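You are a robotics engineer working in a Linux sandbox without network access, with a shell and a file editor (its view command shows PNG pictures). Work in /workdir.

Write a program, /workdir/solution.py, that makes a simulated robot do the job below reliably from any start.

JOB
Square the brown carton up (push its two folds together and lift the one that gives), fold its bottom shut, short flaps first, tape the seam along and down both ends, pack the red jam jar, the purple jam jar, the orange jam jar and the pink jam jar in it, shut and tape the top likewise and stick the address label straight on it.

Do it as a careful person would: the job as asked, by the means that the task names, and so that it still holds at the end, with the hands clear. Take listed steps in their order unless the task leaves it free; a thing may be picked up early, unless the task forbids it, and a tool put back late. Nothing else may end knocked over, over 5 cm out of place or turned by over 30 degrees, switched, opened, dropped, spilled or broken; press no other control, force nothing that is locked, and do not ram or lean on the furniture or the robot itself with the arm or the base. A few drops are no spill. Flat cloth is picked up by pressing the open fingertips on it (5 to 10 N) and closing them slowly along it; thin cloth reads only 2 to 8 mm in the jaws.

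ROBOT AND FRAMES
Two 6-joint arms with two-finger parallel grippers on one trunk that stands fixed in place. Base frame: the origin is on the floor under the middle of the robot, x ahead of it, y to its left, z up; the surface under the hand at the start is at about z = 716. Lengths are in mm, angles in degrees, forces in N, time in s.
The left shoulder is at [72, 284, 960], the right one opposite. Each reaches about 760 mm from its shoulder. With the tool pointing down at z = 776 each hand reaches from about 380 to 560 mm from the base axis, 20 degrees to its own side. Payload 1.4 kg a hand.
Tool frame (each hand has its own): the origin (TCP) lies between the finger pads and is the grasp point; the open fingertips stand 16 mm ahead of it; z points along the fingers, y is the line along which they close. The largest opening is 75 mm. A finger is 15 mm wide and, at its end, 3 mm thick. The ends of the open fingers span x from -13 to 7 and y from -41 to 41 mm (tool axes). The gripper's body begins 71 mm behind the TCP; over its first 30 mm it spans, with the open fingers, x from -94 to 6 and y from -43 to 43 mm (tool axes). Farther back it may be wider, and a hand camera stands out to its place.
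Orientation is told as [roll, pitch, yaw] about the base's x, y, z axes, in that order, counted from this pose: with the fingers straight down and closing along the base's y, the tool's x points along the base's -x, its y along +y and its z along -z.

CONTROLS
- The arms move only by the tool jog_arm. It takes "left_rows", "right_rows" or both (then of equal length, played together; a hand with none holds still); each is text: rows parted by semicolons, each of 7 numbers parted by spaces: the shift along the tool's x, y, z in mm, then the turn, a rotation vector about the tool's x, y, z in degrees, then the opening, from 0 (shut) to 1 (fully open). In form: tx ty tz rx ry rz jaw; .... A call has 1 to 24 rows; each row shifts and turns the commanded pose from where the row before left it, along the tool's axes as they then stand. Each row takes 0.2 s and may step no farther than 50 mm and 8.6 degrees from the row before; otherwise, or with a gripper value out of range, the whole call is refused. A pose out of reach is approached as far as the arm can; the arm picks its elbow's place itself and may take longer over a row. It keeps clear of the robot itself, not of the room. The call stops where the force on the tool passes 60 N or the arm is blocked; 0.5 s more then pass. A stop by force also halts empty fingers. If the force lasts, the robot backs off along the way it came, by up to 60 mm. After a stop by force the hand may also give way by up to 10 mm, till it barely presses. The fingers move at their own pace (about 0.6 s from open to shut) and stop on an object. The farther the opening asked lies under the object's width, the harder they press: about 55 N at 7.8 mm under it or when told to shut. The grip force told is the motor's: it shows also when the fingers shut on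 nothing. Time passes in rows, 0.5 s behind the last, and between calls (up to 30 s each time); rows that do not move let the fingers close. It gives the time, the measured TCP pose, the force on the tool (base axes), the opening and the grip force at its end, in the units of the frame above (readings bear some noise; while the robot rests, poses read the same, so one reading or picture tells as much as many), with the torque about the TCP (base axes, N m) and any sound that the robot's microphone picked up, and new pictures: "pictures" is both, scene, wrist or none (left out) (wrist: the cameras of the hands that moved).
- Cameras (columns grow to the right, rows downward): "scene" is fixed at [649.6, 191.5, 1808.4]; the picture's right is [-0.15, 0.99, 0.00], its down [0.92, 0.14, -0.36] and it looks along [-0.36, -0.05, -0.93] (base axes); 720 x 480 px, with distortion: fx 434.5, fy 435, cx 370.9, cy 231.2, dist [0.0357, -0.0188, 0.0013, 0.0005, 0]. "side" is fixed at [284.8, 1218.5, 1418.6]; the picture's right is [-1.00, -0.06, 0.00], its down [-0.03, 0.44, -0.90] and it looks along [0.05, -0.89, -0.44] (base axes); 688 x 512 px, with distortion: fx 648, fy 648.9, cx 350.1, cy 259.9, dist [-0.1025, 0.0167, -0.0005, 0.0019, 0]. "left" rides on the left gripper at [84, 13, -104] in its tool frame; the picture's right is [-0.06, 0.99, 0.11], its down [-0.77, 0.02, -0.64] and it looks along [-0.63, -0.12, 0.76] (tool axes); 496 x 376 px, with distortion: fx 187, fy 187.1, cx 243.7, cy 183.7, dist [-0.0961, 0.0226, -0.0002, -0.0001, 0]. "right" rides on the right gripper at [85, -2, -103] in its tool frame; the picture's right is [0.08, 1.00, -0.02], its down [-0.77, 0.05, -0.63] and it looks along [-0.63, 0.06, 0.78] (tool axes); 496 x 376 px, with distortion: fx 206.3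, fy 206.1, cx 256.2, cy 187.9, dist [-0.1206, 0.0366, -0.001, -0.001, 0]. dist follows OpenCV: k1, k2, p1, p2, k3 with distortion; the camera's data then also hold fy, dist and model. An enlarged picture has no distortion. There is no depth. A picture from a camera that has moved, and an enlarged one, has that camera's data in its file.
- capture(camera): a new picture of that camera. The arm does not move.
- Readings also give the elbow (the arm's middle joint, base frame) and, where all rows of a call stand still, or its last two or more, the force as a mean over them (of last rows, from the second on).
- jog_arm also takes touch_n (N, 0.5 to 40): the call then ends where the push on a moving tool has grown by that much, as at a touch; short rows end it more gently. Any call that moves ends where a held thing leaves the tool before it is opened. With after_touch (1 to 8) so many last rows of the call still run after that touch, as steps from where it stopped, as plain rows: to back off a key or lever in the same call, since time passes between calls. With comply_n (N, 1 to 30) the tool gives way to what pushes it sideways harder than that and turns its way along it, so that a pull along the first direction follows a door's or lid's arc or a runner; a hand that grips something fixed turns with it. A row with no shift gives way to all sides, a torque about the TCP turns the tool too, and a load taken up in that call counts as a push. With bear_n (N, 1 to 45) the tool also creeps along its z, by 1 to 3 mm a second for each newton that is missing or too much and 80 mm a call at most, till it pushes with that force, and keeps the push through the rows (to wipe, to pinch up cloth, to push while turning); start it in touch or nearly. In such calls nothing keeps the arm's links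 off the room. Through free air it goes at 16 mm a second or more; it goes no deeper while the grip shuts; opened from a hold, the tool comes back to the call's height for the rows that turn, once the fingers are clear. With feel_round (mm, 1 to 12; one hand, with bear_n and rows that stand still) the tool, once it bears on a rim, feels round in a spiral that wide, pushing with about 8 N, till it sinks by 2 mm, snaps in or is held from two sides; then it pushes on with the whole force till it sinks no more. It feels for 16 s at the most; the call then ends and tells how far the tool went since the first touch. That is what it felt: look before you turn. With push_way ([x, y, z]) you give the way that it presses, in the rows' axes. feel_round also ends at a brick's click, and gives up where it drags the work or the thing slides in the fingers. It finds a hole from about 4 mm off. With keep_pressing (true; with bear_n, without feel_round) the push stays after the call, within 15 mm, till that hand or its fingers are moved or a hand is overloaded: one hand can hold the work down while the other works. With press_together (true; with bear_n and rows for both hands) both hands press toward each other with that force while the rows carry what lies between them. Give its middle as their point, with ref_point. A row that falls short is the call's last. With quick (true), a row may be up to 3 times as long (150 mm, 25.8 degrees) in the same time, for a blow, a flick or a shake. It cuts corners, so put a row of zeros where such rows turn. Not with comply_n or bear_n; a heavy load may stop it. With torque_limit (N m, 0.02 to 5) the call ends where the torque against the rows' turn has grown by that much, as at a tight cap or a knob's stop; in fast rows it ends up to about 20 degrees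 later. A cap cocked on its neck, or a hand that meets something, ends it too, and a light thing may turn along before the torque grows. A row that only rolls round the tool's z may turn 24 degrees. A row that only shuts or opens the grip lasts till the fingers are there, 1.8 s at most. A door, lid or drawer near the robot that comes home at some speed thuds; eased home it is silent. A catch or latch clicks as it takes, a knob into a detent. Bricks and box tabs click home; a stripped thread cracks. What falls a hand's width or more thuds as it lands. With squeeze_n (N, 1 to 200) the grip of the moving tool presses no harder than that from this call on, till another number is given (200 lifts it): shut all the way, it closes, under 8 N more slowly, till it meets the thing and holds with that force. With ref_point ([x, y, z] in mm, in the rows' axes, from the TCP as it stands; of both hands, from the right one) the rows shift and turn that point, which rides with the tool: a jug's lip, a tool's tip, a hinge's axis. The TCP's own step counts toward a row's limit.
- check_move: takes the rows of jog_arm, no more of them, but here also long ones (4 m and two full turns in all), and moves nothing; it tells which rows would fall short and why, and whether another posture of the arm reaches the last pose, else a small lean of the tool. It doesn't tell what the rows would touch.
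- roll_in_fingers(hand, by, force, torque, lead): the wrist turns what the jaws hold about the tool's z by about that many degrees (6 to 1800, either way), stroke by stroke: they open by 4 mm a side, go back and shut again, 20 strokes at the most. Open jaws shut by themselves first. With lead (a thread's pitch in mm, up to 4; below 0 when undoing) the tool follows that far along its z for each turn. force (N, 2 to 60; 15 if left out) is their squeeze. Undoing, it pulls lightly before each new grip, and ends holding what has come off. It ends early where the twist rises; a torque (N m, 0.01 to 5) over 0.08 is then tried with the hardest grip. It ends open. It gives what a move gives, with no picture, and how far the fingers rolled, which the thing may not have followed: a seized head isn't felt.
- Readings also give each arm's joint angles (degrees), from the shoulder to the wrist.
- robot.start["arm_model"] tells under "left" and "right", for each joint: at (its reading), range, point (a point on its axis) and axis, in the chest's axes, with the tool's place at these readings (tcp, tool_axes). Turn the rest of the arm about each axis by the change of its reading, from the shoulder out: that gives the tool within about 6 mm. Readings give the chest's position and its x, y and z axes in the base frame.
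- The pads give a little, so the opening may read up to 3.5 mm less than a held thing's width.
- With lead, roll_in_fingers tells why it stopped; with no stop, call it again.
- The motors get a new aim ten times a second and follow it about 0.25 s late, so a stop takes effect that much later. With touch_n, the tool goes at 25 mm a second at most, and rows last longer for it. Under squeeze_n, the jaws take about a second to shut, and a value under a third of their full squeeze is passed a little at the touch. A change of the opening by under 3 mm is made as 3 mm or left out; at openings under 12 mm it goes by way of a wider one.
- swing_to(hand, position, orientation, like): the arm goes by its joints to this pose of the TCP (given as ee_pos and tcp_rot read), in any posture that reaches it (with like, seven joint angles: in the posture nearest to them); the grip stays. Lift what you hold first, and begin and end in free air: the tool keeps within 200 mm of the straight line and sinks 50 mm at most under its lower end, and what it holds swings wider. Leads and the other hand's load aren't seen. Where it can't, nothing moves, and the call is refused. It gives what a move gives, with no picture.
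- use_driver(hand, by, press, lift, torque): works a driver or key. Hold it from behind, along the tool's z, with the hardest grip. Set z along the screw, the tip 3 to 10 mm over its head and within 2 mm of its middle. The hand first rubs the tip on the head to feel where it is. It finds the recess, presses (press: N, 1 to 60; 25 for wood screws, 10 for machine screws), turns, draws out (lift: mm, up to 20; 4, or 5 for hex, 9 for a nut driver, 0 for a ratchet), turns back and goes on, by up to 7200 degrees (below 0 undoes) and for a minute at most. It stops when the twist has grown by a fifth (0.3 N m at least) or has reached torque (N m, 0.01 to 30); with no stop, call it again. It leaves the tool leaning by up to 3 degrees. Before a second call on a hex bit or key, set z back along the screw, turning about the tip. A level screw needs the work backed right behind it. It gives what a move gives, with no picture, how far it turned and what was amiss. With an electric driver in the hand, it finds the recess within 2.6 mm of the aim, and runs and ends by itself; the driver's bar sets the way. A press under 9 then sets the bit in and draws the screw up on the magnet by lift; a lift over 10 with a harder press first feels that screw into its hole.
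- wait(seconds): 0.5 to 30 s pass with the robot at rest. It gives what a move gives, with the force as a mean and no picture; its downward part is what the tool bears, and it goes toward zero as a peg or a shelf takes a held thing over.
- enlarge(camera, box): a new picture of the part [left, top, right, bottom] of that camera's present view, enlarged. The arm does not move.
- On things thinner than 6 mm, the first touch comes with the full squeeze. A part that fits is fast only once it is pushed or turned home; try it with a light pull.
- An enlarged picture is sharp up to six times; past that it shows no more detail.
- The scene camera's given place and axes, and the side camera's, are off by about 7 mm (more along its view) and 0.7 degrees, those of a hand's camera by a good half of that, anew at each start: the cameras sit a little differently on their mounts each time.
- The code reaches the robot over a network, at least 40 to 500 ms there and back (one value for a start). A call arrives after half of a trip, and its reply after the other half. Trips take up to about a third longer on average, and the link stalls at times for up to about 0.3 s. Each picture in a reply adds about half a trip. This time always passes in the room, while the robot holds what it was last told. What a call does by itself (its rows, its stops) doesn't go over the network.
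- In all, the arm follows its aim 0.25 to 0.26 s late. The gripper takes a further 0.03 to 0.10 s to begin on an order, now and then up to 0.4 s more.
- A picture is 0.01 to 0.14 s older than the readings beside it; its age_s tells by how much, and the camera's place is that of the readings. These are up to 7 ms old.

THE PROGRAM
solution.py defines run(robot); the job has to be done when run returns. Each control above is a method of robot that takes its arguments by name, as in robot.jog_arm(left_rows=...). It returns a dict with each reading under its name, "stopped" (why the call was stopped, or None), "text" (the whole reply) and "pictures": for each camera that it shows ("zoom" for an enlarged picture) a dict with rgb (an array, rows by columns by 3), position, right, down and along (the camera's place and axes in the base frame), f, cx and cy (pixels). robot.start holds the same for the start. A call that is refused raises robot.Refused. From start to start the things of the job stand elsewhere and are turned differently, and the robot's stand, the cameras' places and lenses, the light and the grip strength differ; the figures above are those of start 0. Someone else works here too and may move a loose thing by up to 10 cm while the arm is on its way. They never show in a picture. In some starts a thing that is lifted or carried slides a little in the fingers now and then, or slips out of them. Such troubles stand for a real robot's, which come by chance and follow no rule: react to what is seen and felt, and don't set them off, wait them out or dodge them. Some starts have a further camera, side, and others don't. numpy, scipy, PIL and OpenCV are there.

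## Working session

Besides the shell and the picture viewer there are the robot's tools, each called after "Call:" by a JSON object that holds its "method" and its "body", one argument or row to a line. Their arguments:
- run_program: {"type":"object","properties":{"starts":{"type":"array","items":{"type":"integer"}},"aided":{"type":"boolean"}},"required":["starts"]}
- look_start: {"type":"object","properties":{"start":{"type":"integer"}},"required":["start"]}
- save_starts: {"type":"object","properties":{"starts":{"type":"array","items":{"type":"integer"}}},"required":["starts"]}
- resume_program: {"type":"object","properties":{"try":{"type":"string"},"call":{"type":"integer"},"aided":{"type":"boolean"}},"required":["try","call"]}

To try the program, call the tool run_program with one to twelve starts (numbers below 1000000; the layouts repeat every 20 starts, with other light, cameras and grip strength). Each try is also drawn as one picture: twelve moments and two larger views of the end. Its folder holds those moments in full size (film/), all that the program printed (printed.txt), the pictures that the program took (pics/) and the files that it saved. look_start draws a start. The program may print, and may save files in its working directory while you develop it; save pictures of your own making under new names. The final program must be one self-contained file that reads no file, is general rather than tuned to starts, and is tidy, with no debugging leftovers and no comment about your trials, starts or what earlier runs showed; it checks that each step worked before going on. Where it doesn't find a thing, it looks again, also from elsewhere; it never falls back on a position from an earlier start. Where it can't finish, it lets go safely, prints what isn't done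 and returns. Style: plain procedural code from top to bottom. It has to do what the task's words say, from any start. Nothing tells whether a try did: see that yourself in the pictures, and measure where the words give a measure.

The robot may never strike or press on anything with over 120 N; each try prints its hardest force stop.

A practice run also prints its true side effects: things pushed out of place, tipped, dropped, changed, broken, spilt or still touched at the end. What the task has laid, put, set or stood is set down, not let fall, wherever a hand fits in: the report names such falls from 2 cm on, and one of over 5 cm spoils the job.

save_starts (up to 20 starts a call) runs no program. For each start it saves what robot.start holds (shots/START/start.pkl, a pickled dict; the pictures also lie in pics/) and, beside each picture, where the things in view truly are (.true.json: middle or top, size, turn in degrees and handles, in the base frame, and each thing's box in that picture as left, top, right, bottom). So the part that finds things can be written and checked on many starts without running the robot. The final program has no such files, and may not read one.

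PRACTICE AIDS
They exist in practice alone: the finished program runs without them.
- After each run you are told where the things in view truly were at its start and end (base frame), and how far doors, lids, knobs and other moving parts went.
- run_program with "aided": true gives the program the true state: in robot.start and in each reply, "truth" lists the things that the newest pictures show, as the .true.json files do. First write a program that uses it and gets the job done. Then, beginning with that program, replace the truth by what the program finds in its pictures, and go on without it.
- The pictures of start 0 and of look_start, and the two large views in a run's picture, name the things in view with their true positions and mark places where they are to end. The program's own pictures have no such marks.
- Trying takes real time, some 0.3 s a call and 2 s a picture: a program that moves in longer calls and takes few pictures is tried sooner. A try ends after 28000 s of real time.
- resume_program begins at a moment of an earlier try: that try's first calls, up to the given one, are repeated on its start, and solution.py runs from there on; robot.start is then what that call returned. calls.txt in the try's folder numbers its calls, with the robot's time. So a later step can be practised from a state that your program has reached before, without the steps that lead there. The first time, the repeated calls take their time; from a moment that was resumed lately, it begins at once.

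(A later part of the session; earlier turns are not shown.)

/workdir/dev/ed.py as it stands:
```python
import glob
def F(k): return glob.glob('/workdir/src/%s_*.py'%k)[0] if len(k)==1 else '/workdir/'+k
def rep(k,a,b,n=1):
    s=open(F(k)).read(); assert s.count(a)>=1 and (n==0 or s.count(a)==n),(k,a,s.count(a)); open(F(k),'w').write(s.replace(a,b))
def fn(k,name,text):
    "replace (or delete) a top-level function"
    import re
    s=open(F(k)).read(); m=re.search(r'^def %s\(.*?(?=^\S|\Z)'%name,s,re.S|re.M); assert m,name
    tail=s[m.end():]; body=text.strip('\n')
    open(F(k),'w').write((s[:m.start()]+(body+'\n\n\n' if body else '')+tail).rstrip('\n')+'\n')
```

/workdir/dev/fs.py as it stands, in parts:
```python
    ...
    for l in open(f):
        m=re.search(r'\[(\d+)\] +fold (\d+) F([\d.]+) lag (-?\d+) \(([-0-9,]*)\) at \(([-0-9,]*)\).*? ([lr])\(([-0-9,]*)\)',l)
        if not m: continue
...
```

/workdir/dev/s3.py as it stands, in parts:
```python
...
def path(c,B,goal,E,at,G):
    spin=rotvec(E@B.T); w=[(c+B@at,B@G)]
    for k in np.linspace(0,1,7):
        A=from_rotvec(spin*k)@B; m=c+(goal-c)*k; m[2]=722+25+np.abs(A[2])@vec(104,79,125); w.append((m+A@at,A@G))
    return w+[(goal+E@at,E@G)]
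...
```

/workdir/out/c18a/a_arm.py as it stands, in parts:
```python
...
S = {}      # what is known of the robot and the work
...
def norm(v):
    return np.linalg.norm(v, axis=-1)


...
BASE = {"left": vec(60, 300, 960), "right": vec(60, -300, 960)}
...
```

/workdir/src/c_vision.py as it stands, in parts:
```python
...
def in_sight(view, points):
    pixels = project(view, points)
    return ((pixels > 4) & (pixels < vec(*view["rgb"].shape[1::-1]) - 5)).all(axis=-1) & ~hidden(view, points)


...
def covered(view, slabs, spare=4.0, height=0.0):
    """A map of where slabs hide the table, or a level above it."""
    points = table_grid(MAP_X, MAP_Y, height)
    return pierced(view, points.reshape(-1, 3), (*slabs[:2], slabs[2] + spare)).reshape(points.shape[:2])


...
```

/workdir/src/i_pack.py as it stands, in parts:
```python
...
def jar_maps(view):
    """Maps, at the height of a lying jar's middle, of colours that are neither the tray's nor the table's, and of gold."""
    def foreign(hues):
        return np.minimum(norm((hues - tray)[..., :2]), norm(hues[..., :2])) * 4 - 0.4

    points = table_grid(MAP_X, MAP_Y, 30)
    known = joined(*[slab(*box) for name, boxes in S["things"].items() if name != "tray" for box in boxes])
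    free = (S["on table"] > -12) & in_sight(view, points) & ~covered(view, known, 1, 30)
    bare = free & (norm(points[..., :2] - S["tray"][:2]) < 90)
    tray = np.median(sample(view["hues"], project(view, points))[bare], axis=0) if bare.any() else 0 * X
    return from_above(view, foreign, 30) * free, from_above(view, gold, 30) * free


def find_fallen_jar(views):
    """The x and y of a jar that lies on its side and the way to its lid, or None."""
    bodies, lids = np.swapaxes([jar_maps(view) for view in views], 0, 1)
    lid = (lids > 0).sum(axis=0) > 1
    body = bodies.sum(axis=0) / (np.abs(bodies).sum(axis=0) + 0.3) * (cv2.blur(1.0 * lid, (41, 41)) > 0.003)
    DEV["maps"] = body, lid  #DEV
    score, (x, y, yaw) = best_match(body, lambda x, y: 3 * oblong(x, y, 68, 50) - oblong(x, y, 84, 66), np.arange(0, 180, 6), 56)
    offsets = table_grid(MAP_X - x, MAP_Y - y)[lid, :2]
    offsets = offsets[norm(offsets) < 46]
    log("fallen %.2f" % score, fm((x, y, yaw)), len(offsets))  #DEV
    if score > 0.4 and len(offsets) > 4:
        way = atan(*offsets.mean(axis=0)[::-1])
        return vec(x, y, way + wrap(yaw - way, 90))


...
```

Call:
{"method": "run_program", "body": {
  "starts": [0,2,4,10],
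  "aided": true
}}

```text
start 0: the program ran to its end; ended at 899 s after 445 calls; force stops 0; side effects: jam strawberry on the floor; jam strawberry was dropped, not set down; picture: runs/108_start0/film.png
truly, at the start (base frame, mm): brown carton middle [369.0, 43.0, 718.0], turned -121.0 degrees; jam jar middle [200.0, -473.0, 756.0], turned 165.0 degrees; brown carton inside top [333.0, 65.0, 794.0], turned -121.0 degrees; jam jar middle [276.0, -470.0, 756.0], turned 31.0 degrees; jam jar middle [204.0, -359.0, 756.0], turned -46.0 degrees; jam jar middle [297.0, -369.0, 756.0], turned 140.0 degrees; address label middle [305.0, 418.0, 791.0], turned -88.0 degrees; brown carton back bottom flap middle [218.0, -41.0, 727.0], turned to 0.0 degrees (shut 90.0, open 0.0); brown carton back wall middle [292.0, -85.0, 727.0], turned to 178.0 degrees (shut 90.0, open 0.0); brown carton right bottom flap middle [208.0, -64.0, 720.0], turned to -0.0 degrees (shut 90.0, open 0.0); brown carton right wall middle [279.0, -107.0, 720.0], turned to 2.0 degrees (shut 90.0, open 0.0); brown carton front bottom flap middle [295.0, 88.0, 718.0], turned to 0.0 degrees (shut 90.0, open 0.0); brown carton left bottom flap middle [311.0, 107.0, 724.0], turned to 0.0 degrees (shut 90.0, open 0.0); brown carton left wall middle [382.0, 65.0, 724.0], turned to 2.0 degrees (shut 90.0, open 0.0); brown carton back top flap middle [366.0, -130.0, 727.0], turned to 0.0 degrees (shut 90.0, open 0.0); brown carton right top flap middle [350.0, -149.0, 720.0], turned to -0.0 degrees (shut 90.0, open 0.0)
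truly, at the end (base frame, mm): brown carton middle [369.0, 43.0, 718.0], turned -121.0 degrees; jam jar middle [-435.0, -417.0, 23.0], turned -86.0 degrees; brown carton inside top [333.0, 65.0, 794.0], turned -121.0 degrees; jam jar middle [429.0, -422.0, 751.0], turned -95.0 degrees; jam jar middle [424.0, -562.0, 751.0], turned -124.0 degrees; jam jar middle [428.0, -277.0, 751.0], turned 133.0 degrees; address label middle [305.0, 418.0, 791.0], turned -88.0 degrees; hand towel middle [186.0, -833.0, 877.0], its own corners [[44.0, -1067.0, 877.0], [342.0, -1050.0, 877.0], [322.0, -608.0, 877.0], [24.0, -625.0, 877.0]], 100% lying open; soap bar drawer middle [213.0, -768.0, 771.0], slid to 0.0 (shut 0.0, open 270.0); jar tray middle [258.0, -417.0, 721.0], turned 173.0 degrees; label feeder middle [331.0, 419.0, 753.0], turned -88.0 degrees
truly, parts that move: brown carton back bottom flap turns from 90 (shut) to 0 (open) degrees: 0 at the start, 0 to 0 on the way, 0 at the end; brown carton back wall turns from 90 (shut) to 0 (open) degrees: 178 at the start, 178 to 178 on the way, 178 at the end; brown carton right bottom flap turns from 90 (shut) to 0 (open) degrees: -0 at the start, -0 to -0 on the way, -0 at the end; brown carton right wall turns from 90 (shut) to 0 (open) degrees: 2 at the start, 2 to 2 on the way, 2 at the end; brown carton front bottom flap turns from 90 (shut) to 0 (open) degrees: 0 at the start, 0 to 0 on the way, 0 at the end; brown carton left bottom flap turns from 90 (shut) to 0 (open) degrees: 0 at the start, 0 to 0 on the way, 0 at the end; brown carton left wall turns from 90 (shut) to 0 (open) degrees: 2 at the start, 2 to 2 on the way, 2 at the end; brown carton back top flap turns from 90 (shut) to 0 (open) degrees: 0 at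 the start, 0 to 0 on the way, 0 at the end

start 2: the program ran to its end; ended at 900 s after 411 calls; force stops 0; side effects: jam blueberry on the floor; jam strawberry broken; spilled 92 ml or g; something was spilt; picture: runs/108_start2/film.png
truly, at the start (base frame, mm): jam jar middle [361.0, -297.0, 760.0], turned 146.0 degrees; brown carton inside top [461.0, 131.0, 797.0], turned -116.0 degrees; jam jar middle [409.0, -232.0, 760.0], turned 15.0 degrees; jam jar middle [455.0, -356.0, 760.0], turned -19.0 degrees; jam jar middle [480.0, -281.0, 760.0], turned 119.0 degrees; address label middle [549.0, 507.0, 793.0], turned -115.0 degrees; hand towel middle [296.0, -746.0, 879.0], its own corners [[135.0, -967.0, 879.0], [434.0, -975.0, 879.0], [450.0, -533.0, 879.0], [151.0, -525.0, 879.0]], 100% lying open; soap bar drawer middle [329.0, -684.0, 774.0], slid to 0.0 (shut 0.0, open 270.0); jar tray middle [424.0, -307.0, 724.0], turned 54.0 degrees; label feeder middle [572.0, 495.0, 756.0], turned -115.0 degrees; red tape gun middle [530.0, 320.0, 747.0], turned 0.0 degrees; brown carton left bottom flap middle [436.0, 171.0, 727.0], turned to 0.0 degrees (shut 90.0, open 0.0); brown carton front bottom flap middle [422.0, 150.0, 720.0], turned to 0.0 degrees (shut 90.0, open 0.0)
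truly, at the end (base frame, mm): brown carton middle [499.0, 112.0, 720.0], turned -116.0 degrees; jam jar middle [8987.0, 11309.0, -59999.0], turned 63.0 degrees; brown carton inside top [461.0, 131.0, 797.0], turned -116.0 degrees; jam jar middle [328.0, -46.0, 26.0], turned 94.0 degrees; jam jar middle [371.0, -491.0, 755.0], turned 53.0 degrees; jam jar middle [609.0, -352.0, 755.0], turned 49.0 degrees; address label middle [549.0, 507.0, 793.0], turned -115.0 degrees; hand towel middle [299.0, -735.0, 881.0], its own corners [[137.0, -946.0, 879.0], [435.0, -958.0, 879.0], [441.0, -627.0, 881.0], [179.0, -520.0, 910.0]], 96% lying open; soap bar drawer middle [329.0, -684.0, 774.0], slid to -0.0 (shut 0.0, open 270.0)
truly, parts that move: soap bar drawer slides from 0 (shut) to 270 (open) mm: 0 at the start, 0 to 0 on the way, -0 at the end; brown carton left bottom flap turns from 90 (shut) to 0 (open) degrees: 0 at the start, 0 to 0 on the way, 0 at the end; brown carton front bottom flap turns from 90 (shut) to 0 (open) degrees: 0 at the start, 0 to 0 on the way, 0 at the end; moth block drawer slides from 0 (shut) to 270 (open) mm: 0 at the start, 0 to 0 on the way, 0 at the end; brown carton left wall turns from 90 (shut) to 0 (open) degrees: 2 at the start, 2 to 2 on the way, 2 at the end; brown carton back bottom flap turns from 90 (shut) to 0 (open) degrees: 0 at the start, 0 to 0 on the way, 0 at the end; brown carton back wall turns from 90 (shut) to 0 (open) degrees: 178 at the start, 178 to 178 on the way, 178 at the end; brown carton left top flap turns from 90 (shut) to 0 (open) degrees: 0 at the start, 0 to 0 on the way, 0 at the end

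start 4: the program ran to its end; ended at 365 s after 238 calls; force stops 0; side effects: none; picture: runs/108_start4/film.png
truly, at the start (base frame, mm): brown carton middle [321.0, 45.0, 730.0], turned -89.0 degrees; jam jar middle [297.0, -417.0, 769.0], turned 116.0 degrees; brown carton inside top [279.0, 45.0, 807.0], turned -89.0 degrees; jam jar middle [307.0, -343.0, 769.0], turned 126.0 degrees; jam jar middle [227.0, -348.0, 769.0], turned 51.0 degrees; jam jar middle [229.0, -415.0, 769.0], turned 14.0 degrees; address label middle [430.0, 412.0, 804.0], turned -97.0 degrees; label feeder middle [456.0, 409.0, 766.0], turned -97.0 degrees; red tape gun middle [370.0, 246.0, 757.0], turned 3.0 degrees; jar tray middle [275.0, -385.0, 734.0], turned 174.0 degrees; brown carton right bottom flap middle [241.0, -130.0, 733.0], turned to -0.0 degrees (shut 90.0, open 0.0); brown carton back wall middle [323.0, -104.0, 739.0], turned to 178.0 degrees (shut 90.0, open 0.0); brown carton back bottom flap middle [236.0, -105.0, 739.0], turned to 0.0 degrees (shut 90.0, open 0.0); brown carton back top flap middle [409.0, -104.0, 739.0], turned to 0.0 degrees (shut 90.0, open 0.0); brown carton left wall middle [321.0, 71.0, 737.0], turned to 2.0 degrees (shut 90.0, open 0.0); brown carton left bottom flap middle [239.0, 70.0, 737.0], turned to 0.0 degrees (shut 90.0, open 0.0)
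truly, at the end (base frame, mm): brown carton middle [318.0, 47.0, 730.0], turned -88.0 degrees; jam jar middle [303.0, -414.0, 769.0], turned 119.0 degrees; brown carton inside top [276.0, 45.0, 807.0], turned -88.0 degrees; jam jar middle [585.0, -182.0, 756.0], turned 21.0 degrees; jam jar middle [237.0, -255.0, 760.0], turned -12.0 degrees; jam jar middle [229.0, -417.0, 769.0], turned 16.0 degrees; address label middle [430.0, 412.0, 804.0], turned -97.0 degrees; hand towel middle [151.0, -811.0, 889.0], its own corners [[-7.0, -1034.0, 889.0], [292.0, -1039.0, 889.0], [303.0, -596.0, 889.0], [5.0, -591.0, 889.0]], 100% lying open; soap bar drawer middle [183.0, -748.0, 784.0], slid to 0.0 (shut 0.0, open 270.0); jar tray middle [275.0, -385.0, 734.0], turned 174.0 degrees
truly, parts that move: brown carton right bottom flap turns from 90 (shut) to 0 (open) degrees: -0 at the start, -0 to -0 on the way, -0 at the end; brown carton back wall turns from 90 (shut) to 0 (open) degrees: 178 at the start, 178 to 178 on the way, 178 at the end; brown carton back bottom flap turns from 90 (shut) to 0 (open) degrees: 0 at the start, 0 to 0 on the way, 0 at the end; brown carton back top flap turns from 90 (shut) to 0 (open) degrees: 0 at the start, 0 to 0 on the way, 0 at the end; brown carton left wall turns from 90 (shut) to 0 (open) degrees: 2 at the start, 2 to 2 on the way, 2 at the end; brown carton left bottom flap turns from 90 (shut) to 0 (open) degrees: 0 at the start, 0 to 0 on the way, 0 at the end; soap bar drawer slides from 0 (shut) to 270 (open) mm: 0 at the start, 0 to 0 on the way, 0 at the end; moth block drawer slides from 0 (shut) to 270 (open) mm: 0 at the start, 0 to 0 on the way, 0 at the end

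start 10: the program ran to its end; ended at 633 s after 363 calls; force stops 0; side effects: none; picture: runs/108_start10/film.png
truly, at the start (base frame, mm): brown carton middle [360.0, 188.0, 722.0], turned -88.0 degrees; jam jar middle [407.0, -265.0, 759.0], turned -36.0 degrees; brown carton inside top [318.0, 187.0, 799.0], turned -88.0 degrees; jam jar middle [459.0, -202.0, 759.0], turned -87.0 degrees; jam jar middle [336.0, -184.0, 759.0], turned -140.0 degrees; jam jar middle [422.0, -131.0, 759.0], turned 127.0 degrees; address label middle [370.0, 560.0, 796.0], turned -51.0 degrees; jar tray middle [410.0, -191.0, 726.0], turned 132.0 degrees; brown carton right bottom flap middle [285.0, 10.0, 725.0], turned to -0.0 degrees (shut 90.0, open 0.0); brown carton back bottom flap middle [280.0, 35.0, 731.0], turned to 0.0 degrees (shut 90.0, open 0.0); brown carton left bottom flap middle [277.0, 210.0, 729.0], turned to 0.0 degrees (shut 90.0, open 0.0); brown carton back wall middle [366.0, 39.0, 731.0], turned to 178.0 degrees (shut 90.0, open 0.0); brown carton front bottom flap middle [274.0, 185.0, 722.0], turned to 0.0 degrees (shut 90.0, open 0.0); brown carton left wall middle [359.0, 214.0, 729.0], turned to 2.0 degrees (shut 90.0, open 0.0); brown carton back top flap middle [452.0, 42.0, 731.0], turned to 0.0 degrees (shut 90.0, open 0.0); brown carton left top flap middle [442.0, 217.0, 729.0], turned to 0.0 degrees (shut 90.0, open 0.0)
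truly, at the end (base frame, mm): brown carton middle [360.0, 188.0, 722.0], turned -88.0 degrees; jam jar middle [343.0, -370.0, 754.0], turned -170.0 degrees; brown carton inside top [318.0, 187.0, 799.0], turned -88.0 degrees; jam jar middle [589.0, -373.0, 754.0], turned 51.0 degrees; jam jar middle [581.0, -54.0, 754.0], turned -26.0 degrees; jam jar middle [422.0, -133.0, 759.0], turned 128.0 degrees; address label middle [370.0, 560.0, 796.0], turned -51.0 degrees; hand towel middle [337.0, -679.0, 881.0], its own corners [[210.0, -920.0, 881.0], [507.0, -886.0, 881.0], [460.0, -446.0, 881.0], [163.0, -480.0, 881.0]], 100% lying open; soap bar drawer middle [361.0, -612.0, 776.0], slid to 0.0 (shut 0.0, open 270.0); label feeder middle [390.0, 577.0, 758.0], turned -51.0 degrees
truly, parts that move: brown carton right bottom flap turns from 90 (shut) to 0 (open) degrees: -0 at the start, -0 to -0 on the way, -0 at the end; brown carton back bottom flap turns from 90 (shut) to 0 (open) degrees: 0 at the start, 0 to 0 on the way, 0 at the end; brown carton left bottom flap turns from 90 (shut) to 0 (open) degrees: 0 at the start, 0 to 0 on the way, 0 at the end; brown carton back wall turns from 90 (shut) to 0 (open) degrees: 178 at the start, 178 to 178 on the way, 178 at the end; brown carton front bottom flap turns from 90 (shut) to 0 (open) degrees: 0 at the start, 0 to 0 on the way, 0 at the end; brown carton left wall turns from 90 (shut) to 0 (open) degrees: 2 at the start, 2 to 2 on the way, 2 at the end; brown carton back top flap turns from 90 (shut) to 0 (open) degrees: 0 at the start, 0 to 0 on the way, 0 at the end; brown carton left top flap turns from 90 (shut) to 0 (open) degrees: 0 at the start, 0 to 0 on the way, 0 at the end
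```

```bash
cd /workdir && for s in 0 2 4 10; do echo "== $s"; grep -h "LAID\|STOOD\|TROUBLE\|across\|fallen 0" runs/108_start$s/log.txt | sed -E '/LAID|STOOD/{s/\([-0-9,]*\)//g;s/\/-?[0-9]*//g}' | cut -c1-100 | tr '\n' '|'; echo; done
```

```text
== 0
[80] LAID 0 0 90 0|[95] fallen 0.54 (252,-328,60) 15|[100] @ across [ 5. -1. 16.] in hand #2 (10,-2,-5) g52.2 F (-0,-0,-1)|[120] fallen 0.62 (428,-480,174) 68|[126] @ across [42.  1.  3.] in hand #2 (-15,-1,14) g55.1 F (0,-1,-1)|[137] STOOD 0 0 0 0|[156] LAID 0 90 0 0|[171] fallen 0.64 (312,-444,48) 27|[176] @ across [ 42.   1. -12.] in hand #1 (13,1,-5) g53.6 F (-0,-1,-3)|[189] STOOD 0 0 0 0|[208] LAID 0 0 0 84|[224] fallen 0.66 (324,-368,48) 34|[229] @ across [42. -1.  3.] in hand #3 (-6,-1,-4) g54.0 F (-0,-0,-0)|[240] STOOD 0 0 0 0|[259] LAID 90 0 0 0|[275] fallen 0.54 (872,-392,102) 42|[277] TROUBLE the hand is held back pick_up_fallen:2196 stand_jar_up:2162 home_in:1202|[297] fallen 0.55 (872,-392,102) 42|[299] TROUBLE the hand is held back pick_up_fallen:2196 stand_jar_up:2162 home_in:1202|[320] fallen 0.54 (872,-380,96) 53|[322] TROUBLE the hand is held back pick_up_fallen:2196 stand_jar_up:2162 home_in:1202|[328] STOOD 90 0 0 0|[347] LAID 90 0 90 0|[362] fallen 0.56 (376,-524,60) 22|[367] @ across [42.  1.  3.] in hand #2 (-9,1,7) g55.9 F (2,-1,-2)|[391] fallen 0.55 (872,-380,96) 54|[393] TROUBLE the hand is held back pick_up_fallen:2196 stand_jar_up:2162 home_in:1202|[413] fallen 0.55 (872,-388,102) 47|[415] TROUBLE the hand is held back pick_up_fallen:2196 stand_jar_up:2162 home_in:1202|[435] fallen 0.53 (872,-376,96) 48|[437] TROUBLE the hand is held back pick_up_fallen:2196 stand_jar_up:2162 home_in:1202|[444] STOOD 90 0 0 0|
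== 2
[80] LAID 0 90 0 0|[97] fallen 0.42 (864,-4,66) 0|[99] STOOD 0 90 0 0|[117] LAID 0 90 85 0|[133] fallen 0.64 (408,-376,30) 45|[138] @ across [42. -1. 16.] in hand #2 (-8,-1,33) g51.0 F (-5,2,-3)|[161] fallen 0.41 (852,-12,60) 0|[163] STOOD 0 90 0 0|[182] LAID 0 90 0 90|[198] fallen 0.65 (428,-292,78) 33|[203] @ across [-15.   1. -12.] in hand #3 (15,3,2) g55.7 F (0,0,0)|[228] fallen 0.69 (576,-404,144) 7|[233] @ across [  5.   1. -12.] in hand #3 (23,-5,-4) g54.0 F (-0,0,-0)|[256] fallen 0.68 (552,-400,168) 65|[261] @ across [ 42.   1. -12.] in hand #3 (-2,1,-1) g54.6 F (0,-0,-1)|[284] fallen 0.39 (848,-32,150) 0|[286] STOOD 0 90 0 0|[305] LAID 0 90 0 0|[321] fallen 0.39 (848,-32,150) 0|[323] STOOD 0 90 0 0|[342] LAID 86 90 0 0|[357] fallen 0.43 (876,-328,84) 126|[359] TROUBLE the hand is held back pick_up_fallen:2196 stand_jar_up:2162 home_in:1202|[380] fallen 0.43 (876,-328,84) 122|[382] TROUBLE the hand is held back pick_up_fallen:2196 stand_jar_up:2162 home_in:1202|[401] fallen 0.43 (876,-328,84) 126|[403] TROUBLE the hand is held back pick_up_fallen:2196 stand_jar_up:2162 home_in:1202|[410] STOOD 86 90 0 0|
== 4
[77] TROUBLE row 1 (row 1: the arm would meet the robot's body; short by 26.0 mm and 0.0 degrees) la|[87] LAID 0 0 0 0|[92] STOOD 0 0 0 0|[111] LAID 0 0 101 0|[126] fallen 0.23 (688,-396,174) 21|[128] STOOD 0 0 101 0|[148] LAID 0 0 101 0|[163] fallen 0.22 (688,-396,174) 21|[165] STOOD 0 0 101 0|[184] LAID 0 90 101 0|[199] fallen 0.32 (880,-148,84) 1|[201] STOOD 0 90 101 0|[220] LAID 0 90 101 0|[235] fallen 0.34 (880,-144,84) 1|[237] STOOD 0 90 101 0|
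== 10
[80] LAID 0 0 90 0|[97] fallen 0.62 (312,-200,60) 38|[102] @ across [42. -1.  3.] in hand #2 (-3,-1,-8) g50.1 F (-0,-0,0)|[114] STOOD 0 0 0 0|[133] LAID 0 90 0 0|[150] fallen 0.71 (408,-216,6) 63|[155] @ across [-15.   1. -12.] in hand #1 (9,5,47) g0.0 F (-3,0,-16)|[155] TROUBLE the fallen jar was missed pick_up_fallen:2196 stand_jar_up:2167|[175] fallen 0.47 (416,-280,30) 0|[178] STOOD 43 90 0 0|[189] TROUBLE the jar was missed lay_a_jar:2718 take_jar:2116|[195] LAID 90 90 0 0|[212] fallen 0.67 (408,-268,90) 66|[218] @ across [ 21.  -1. -12.] in hand #0 (-19,0,4) g50.8 F (1,-2,-4)|[241] fallen 0.69 (396,-196,0) 58|[246] @ across [42.  1. 16.] in hand #1 (-12,4,14) g52.0 F (2,0,-4)|[270] fallen 0.37 (880,36,102) 120|[272] STOOD 0 0 0 0|[291] LAID 0 0 0 0|[307] fallen 0.38 (880,40,102) 116|[309] STOOD 0 0 0 0|[329] LAID 0 0 90 0|[345] fallen 0.62 (404,-344,156) 52|[350] @ across [ 21.   1. -12.] in hand #2 (5,2,-0) g51.3 F (0,-0,-2)|[362] STOOD 0 0 0 0|
```

```bash
cd /workdir && python3 - <<'E'
import sys; sys.path.insert(0,'dev')
from ed import *
rep('i','''    free = (S["on table"] > -12) & in_sight(view, points) & ~covered(view, known, 1, 30)
''','''    free = (S["on table"] > -12) & (norm(points - BASE["right"]) < 600) & in_sight(view, points) & ~covered(view, known, 1, 30)
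''')
rep('i','if score > 0.4 and len(offsets) > 4:','if score > 0.45 and len(offsets) > 4:')
E
python3 /tmp/e7.py | cut -c1-80 | head -4; grep "=====\|TROUBLE" runs/092_start74/log.txt | cut -c1-150 | tail -9; cat dev/d2.py | head -30
```

```text
107/0 95 fallen 0.65 (316,-452,60) 20 t90 (-2,-2) e-9
107/0 129 fallen 0.65 (312,-464,66) 22 t90 (-1,1) e-3
107/2 97 fallen 0.00 (60,-720,174) 0 
107/2 130 fallen 0.65 (448,-284,90) 20 t90 (19,4) e-6
[288] ===== 6 set the carton straight 864
[314] ===== 7 pack the red jam jar 907
[346] ===== 8 pack the purple jam jar 974
[379] ===== 9 pack the orange jam jar 1045
[413] ===== 10 pack the pink jam jar 1113
[425] TROUBLE stopped in row 9 (right hand): the held thing left the tool; the commanded pose is now the measured one <lambda>:2277 pack_jar:2066 take
[440] TROUBLE the set of jars was not found <lambda>:2277 pack_jar:2066 take_jar:2038 see_jars:1095 search:1049
[454] TROUBLE the set of jars was not found <lambda>:2277 pack_jar:2066 take_jar:2038 see_jars:1095 search:1049
[469] TROUBLE the set of jars was not found <lambda>:2277 pack_jar:2066 take_jar:2038 see_jars:1095 search:1049


def part2(robot):
    S["spot"], m = work_spot()
    log("spot", fm(S["spot"]), round(m))
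    stand_up(robot)
    set_right(robot)


def part3(robot):
    S["things"]["zone"] = [(*lying(S["spot"] - (0, 0, 6), 100), vec(125, 100, 100))]
    S["park"], m = gun_park()
    S["things"].pop("zone")
    take_gun(robot, False)
    lay_gun(robot, False, S["park"])


def part4(robot):
    fold_short_flaps(robot)
    fold_long_flaps(robot)


def part5(robot):
    take_gun(robot, True)
    tape_seam(robot)
    lay_gun(robot, True, S["park"])


def inspect(robot):
    middle, A = carton_frame()
```

```bash
cd /workdir && python3 - <<'E'
import sys; sys.path.insert(0,'dev')
from ed import *
rep('i','''    bodies, lids = np.swapaxes([jar_maps(view) for view in views], 0, 1)
    lid = (lids > 0).sum(axis=0) > 1
    body = bodies.sum(axis=0) / (np.abs(bodies).sum(axis=0) + 0.3) * (cv2.blur(1.0 * lid, (41, 41)) > 0.003)
''','''    bodies, lids = np.swapaxes([jar_maps(view) for view in views], 0, 1)
    sights = (bodies != 0).sum(axis=0) + 0.3
    lid = (lids > 0).sum(axis=0) / sights > 0.32
    body = bodies.sum(axis=0) / sights * (cv2.blur(1.0 * lid, (41, 41)) > 0.003)
''')
E
python3 /tmp/e7.py | cut -c1-80; dev/rs "092/74@425" 'let_go(robot)
S["failures"]=1
pack_jar(robot,"pink")'
```

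```text
107/0 95 fallen 0.65 (316,-452,60) 20 t90 (-2,-2) e-9
107/0 129 fallen 0.64 (312,-464,66) 22 t90 (-1,1) e-3
107/2 97 fallen 0.61 (428,-416,60) 49 t81 (-5,-9) e2
107/2 130 fallen 0.64 (448,-284,90) 20 t90 (19,4) e-6
107/2 164 fallen 0.66 (424,-308,90) 34 t90 (-8,2) e-6
107/4 116 fallen 0.54 (220,-296,90) 32 t81 (-6,10) e-20
107/4 149 fallen 0.54 (224,-308,102) 29 t81 (-2,-2) e-8
107/7 97 fallen 0.60 (352,-396,66) 45 t84 (-1,0) e6
107/7 167 fallen 0.60 (428,-468,36) 52 t90 (-1,-8) e-11
107/10 132 fallen 0.68 (380,-184,156) 32 t90 (0,-3) e2
107/10 167 fallen 0.69 (372,-212,168) 24 t90 (1,-1) e3
107/11 117 fallen 0.64 (360,-492,66) 14 t90 (-1,-5) e3
107/11 151 fallen 0.68 (356,-488,66) 14 t90 (3,-4) e-2
[(773.0, '092_start74', 425)]
```

Call:
{"method": "resume_program", "body": {
  "try": "092_start74",
  "call": 425
}}

```text
start 74: the program ran to its end; ended at 862 s after 44 calls; force stops 0; side effects: none; picture: runs/109_start74/film.png
truly, at the start (base frame, mm): brown carton middle [450.0, 0.0, 717.0], turned -75.0 degrees; jam jar middle [528.0, -445.0, 753.0], turned 168.0 degrees; brown carton inside top [409.0, -10.0, 794.0], turned -75.0 degrees; jam jar middle [460.0, -366.0, 753.0], turned -82.0 degrees; jam jar middle [366.0, -404.0, 753.0], turned -10.0 degrees; jam jar middle [414.0, -466.0, 753.0], turned -165.0 degrees; address label middle [540.0, 400.0, 790.0], turned -119.0 degrees; label feeder middle [563.0, 387.0, 753.0], turned -119.0 degrees; red tape gun middle [476.0, 210.0, 744.0], turned 16.0 degrees; jar tray middle [447.0, -422.0, 721.0], turned -161.0 degrees; hand towel middle [360.0, -872.0, 876.0], its own corners [[221.0, -1107.0, 876.0], [519.0, -1088.0, 876.0], [495.0, -646.0, 876.0], [196.0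, -665.0, 876.0]], 100% lying open; soap bar drawer middle [387.0, -807.0, 771.0], slid to 0.0 (shut 0.0, open 270.0)
truly, at the end (base frame, mm): brown carton middle [480.0, -88.0, 768.0], turned -149.0 degrees; jam jar middle [460.0, 29.0, 755.0], turned 49.0 degrees; brown carton inside top [441.0, -23.0, 725.0], turned -149.0 degrees; jam jar middle [497.0, -32.0, 757.0], turned 39.0 degrees; jam jar middle [383.0, -15.0, 755.0], turned -45.0 degrees; jam jar middle [377.0, -184.0, 747.0], turned 65.0 degrees; address label middle [540.0, 400.0, 790.0], turned -119.0 degrees; brown carton right wall middle [353.0, -75.0, 767.0], turned to 89.9 degrees (shut 90.0, open 0.0); jar tray middle [447.0, -422.0, 721.0], turned -161.0 degrees; brown carton right top flap middle [352.0, -74.0, 849.0], turned to -1.4 degrees (shut 90.0, open 0.0); brown carton right bottom flap middle [386.0, -56.0, 722.0], turned to 89.7 degrees (shut 90.0, open 0.0); brown carton front top flap middle [479.0, -86.0, 855.0], turned to 1.4 degrees (shut 90.0, open 0.0); brown carton front bottom flap middle [461.0, -56.0, 719.0], turned to 88.7 degrees (shut 90.0, open 0.0); brown carton back bottom flap middle [421.0, 10.0, 718.0], turned to 90.0 degrees (shut 90.0, open 0.0); brown carton left bottom flap middle [495.0, 10.0, 722.0], turned to 89.7 degrees (shut 90.0, open 0.0); brown carton back wall middle [401.0, 43.0, 765.0], turned to 90.1 degrees (shut 90.0, open 0.0)
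truly, parts that move: soap bar drawer slides from 0 (shut) to 270 (open) mm: 0 at the start, 0 to 0 on the way, 0 at the end; brown carton left wall turns from 90 (shut) to 0 (open) degrees: 2 at the start, 2 to 135 on the way, 89.9 at the end; brown carton left bottom flap turns from 90 (shut) to 0 (open) degrees: 0 at the start, -3 to 100.3 on the way, 89.7 at the end; brown carton left top flap turns from 90 (shut) to 0 (open) degrees: 0 at the start, -1.4 to 0.7 on the way, -1.4 at the end; brown carton right bottom flap turns from 90 (shut) to 0 (open) degrees: -0 at the start, -0.4 to 101.8 on the way, 89.7 at the end; brown carton front bottom flap turns from 90 (shut) to 0 (open) degrees: 0 at the start, -0.8 to 90.3 on the way, 88.7 at the end; brown carton back bottom flap turns from 90 (shut) to 0 (open) degrees: 0 at the start, -77 to 90.3 on the way, 90 at the end; brown carton back wall turns from 90 (shut) to 0 (open) degrees: 178 at the start, 45 to 178 on the way, 90.1 at the end
calls 469 real 932
```

```bash
cd /workdir && grep -v "lag\|renew" runs/109_start74/log.txt | cut -c1-150 | tail -32
```

```text
[426]    ~lean l 27
[428]    ~lean r 10
[434] see 3 (400,42,765) y31 t89 r0 sk90 (90,90,90,90)(0,-2,1,-0) (0.86,0.84,0.80,0.85,0.68) sd0.8 
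[436] tray (0.94,448.00,-420.00,18.00,204.00)
[438] lid  0.92 (381.8,-16.0,787.0,23.0)
[438] lid  0.88 (458.8,28.0,787.0,23.0)
[438] lid  0.87 (496.8,-33.0,787.0,23.0)
[449] fallen 0.76 (404,-404,90) 22
[454] @ across [35. -1.  3.] g48.8 F (0,-1,-0)
[455] goal (373,-255,715) (0,0,-30)
[463] tray (0.95,448.00,-420.00,18.00,204.00)
[464] lid  0.89 (375.0,-251.0,787.0,23.0)
[464] grasp (0,0,0) 22
[466] LID 0.79 (376.6,-253.3,780.3,23.6)
[469] @ gripped g0.0 F (-0,0,0)
[469] TROUBLE the jar was missed pack_jar:2205 take_jar:2116
```

```bash
cd /workdir && ls runs/109_start74/views | tail -8 | tr '\n' ' '; tail -16 runs/109_start74/calls.txt | tr '\n' ';'; python3 - <<'E'
import cv2,glob,numpy as np
f=sorted(glob.glob('/workdir/runs/109_start74/pics/*.png'))[-2:]+sorted(glob.glob('/workdir/runs/109_start74/film/*'))[-3:]
print(f)
im=cv2.imread('/workdir/runs/109_start74/film.png')[600:]
cv2.imwrite('/workdir/out/a.png',np.vstack([np.hstack([cv2.resize(cv2.imread(x),(640,400)) for x in f[:2]]),im]))
E
```

```text
440_right.pkl 443_right.pkl 445_right.pkl 447_right.pkl 449_right.pkl 463_scene.pkl 464_scene.pkl 466_right.pkl 454 830.9 s jog_arm;455 832.9 s jog_arm;456 837.7 s jog_arm;457 840.8 s jog_arm;458 842.2 s jog_arm;459 843.2 s jog_arm;460 845.5 s jog_arm;461 848.9 s jog_arm;462 849.8 s swing_to;463 849.9 s capture;464 851.4 s enlarge;465 857.0 s jog_arm;466 857.1 s capture;467 859.1 s jog_arm;468 860.5 s jog_arm;469 861.8 s jog_arm;['/workdir/runs/109_start74/pics/514_zoom.png', '/workdir/runs/109_start74/pics/516_right.png', '/workdir/runs/109_start74/film/09_703s.png', '/workdir/runs/109_start74/film/10_790s.png', '/workdir/runs/109_start74/film/11_862s.png']
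```

View /workdir/out/a.png

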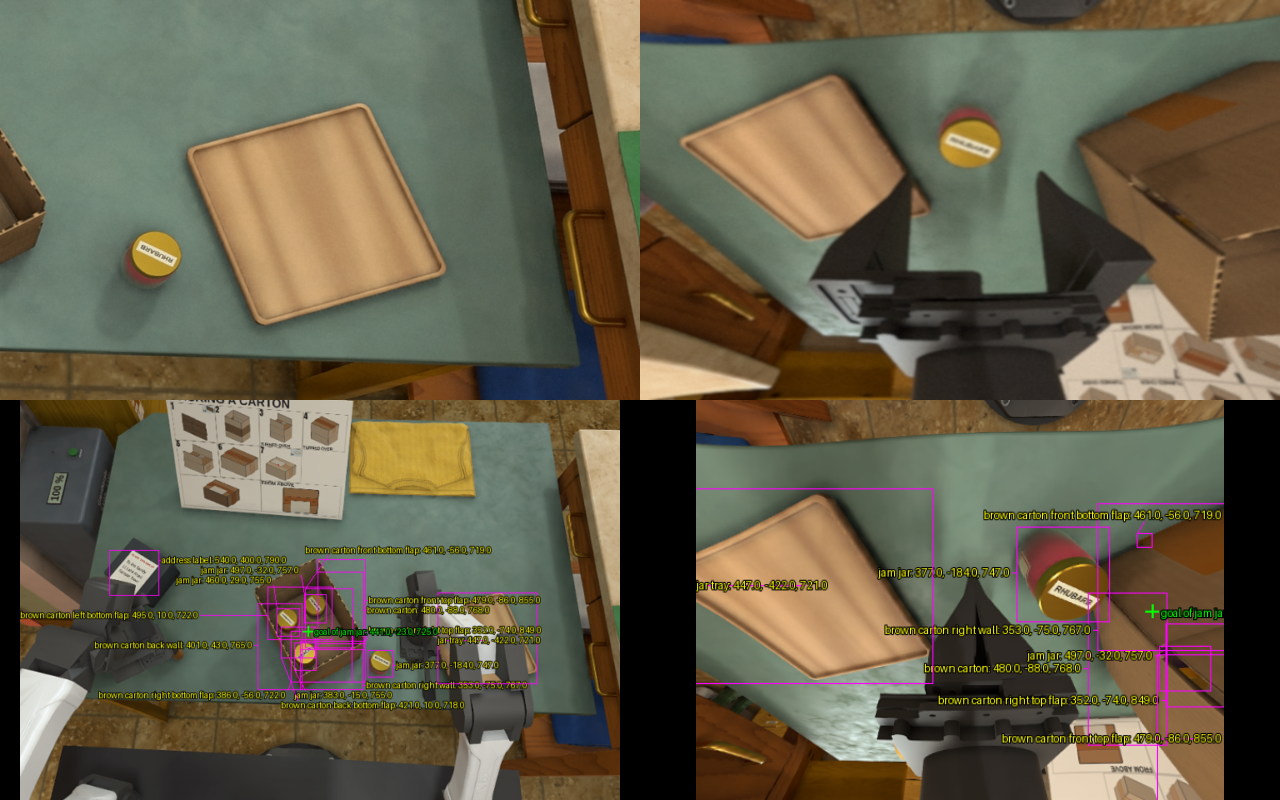

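```bash
cd /workdir && ./mk && dev/dr dev/whole.txt 300 2>&1 | cut -c1-150 | tail -24
```

```text
0 25s |loo spot (410,20,36) 25 park (488,356,88) 30 |rea g34 [7]BEAM left 1 |squ [16]flat goal (470,-90,-75) 23 [16]y 95.0 18.0 [29, 54, 48] |sta pinc
1 23s |loo spot (430,-40,28) 30 park (392,372,-84) 30 |rea g93 |squ [10]flat goal (490,-20,-80) 30 [10]y 50.0 18.0 [18, 58, 57] |sta pinch left 52 5 2
2 28s |loo spot (440,-10,32) 28 park (376,548,-44) 30 |rea g31 |squ [10]flat goal (520,150,-85) 30 [10]y 25.0 18.0 [28, 37, 36] |sta pinch right 52 20
3 27s |loo spot (410,-30,36) 30 park (552,356,72) 30 |rea g19 |squ [11]flat goal (440,-80,-70) 14 [11]y 75.0 18.0 [24, 56, 53] |sta pinch left 68 0 25
4 19s |loo spot (410,-40,32) 30 park (296,340,-92) 30 |rea g38 |squ [10]flat goal (490,20,-80) 30 [10]y 25.0 18.0 [61, 58, 55] |sta pinch left 44 5 25
5 28s |loo spot (420,10,32) 30 park (296,596,-44) 30 |rea g28 |squ [10]flat goal (510,210,-85) 18 [10]y 25.0 18.0 [41, 31, 26] [32]~lean r 18 |sta pin
6 20s |loo spot (430,-40,28) 30 park (328,516,-36) 30 |rea g91 |squ [10]flat goal (490,140,-75) 30 [10]y 75.0 5.0 [14, 48, 35] |sta pinch left 52 15 2
7 18s |loo spot (430,-40,28) 30 park (328,324,-92) 30 |rea g69 |squ [10]flat goal (500,-10,-85) 30 [10]y 25.0 18.0 [36, 51, 55] |sta pinch left 44 10 
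8 28s |loo spot (420,-40,32) 30 park (264,276,80) 30 |rea g91 |squ [10]flat goal (500,80,-90) 30 |sta pinch right 52 15 25 |shu [82]seam 0 0 |tur |shu
9 25s |loo spot (430,-40,28) 30 park (296,388,80) 30 |rea g26 |squ [10]flat goal (520,140,-90) 30 [10]y -50.0 18.0 [24, 23, 44] |sta pinch right 52 15
10 31s |loo spot (410,90,40) 28 park (232,548,-60) 14 |rea g43 |squ [10]flat goal (460,210,-70) 9 [10]y -25.0 18.0 [26, 10, 10] [34]~lean r 18 |sta pi
11 29s |loo spot (390,-60,40) 21 park (536,468,-60) 30 |rea g53 |squ [10]flat goal (450,-60,-70) 20 [10]y 25.0 18.0 [64, 57, 55] |sta pinch left 60 0 
12 18s |loo spot (430,-40,28) 30 park (568,468,-44) 25 |rea g90 |squ [10]flat goal (480,-50,-75) 30 [10]y 25.0 18.0 [29, 54, 50] |sta pinch left 52 0 
13 22s |loo spot (400,20,40) 30 park (504,580,-36) 27 |rea g29 |squ [11]flat goal (430,120,-70) -1 [11]y 0.0 18.0 [29, 20, 35] |sta pinch left 68 0 17
14 20s |loo spot (450,-20,32) 30 park (376,436,-68) 30 |rea g36 |squ [10]flat goal (480,40,-70) 30 [10]y 25.0 18.0 [46, 51, 45] |sta pinch left 52 0 2
15 18s |loo spot (450,-10,32) 27 park (360,484,-36) 30 |rea g80 |squ [10]flat goal (500,100,-75) 30 [10]y 25.0 18.0 [37, 40, 43] |sta pinch left 44 10
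16 17s |loo spot (440,-30,32) 30 park (392,436,-52) 30 |rea g49 |squ [10]flat goal (490,30,-85) 30 [10]y 25.0 18.0 [39, 36, 55] |sta pinch left 44 15 
17 18s |loo spot (420,-40,28) 30 park (584,372,-68) 30 |rea g60 |squ [10]flat goal (470,0,-70) 30 [10]y 25.0 18.0 [22, 44, 46] |sta pinch left 60 0 25
18 26s |loo spot (420,-40,32) 30 park (280,324,80) 30 |rea g9 |squ [10]flat goal (510,140,-90) 30 [10]y 25.0 18.0 [54, 31, 46] |sta pinch right 52 15 
19 31s |loo spot (450,30,32) 30 park (296,596,-52) 25 |rea g67 |squ [10]flat goal (510,210,-85) 19 [10]y -50.0 18.0 [20, 32, 41] [32]~lean r 19 |sta p
```

```bash
cd /workdir && ./mk && mkdir -p out/c20a && cp src/*.py out/c20a/
```

```text
(no output)
```

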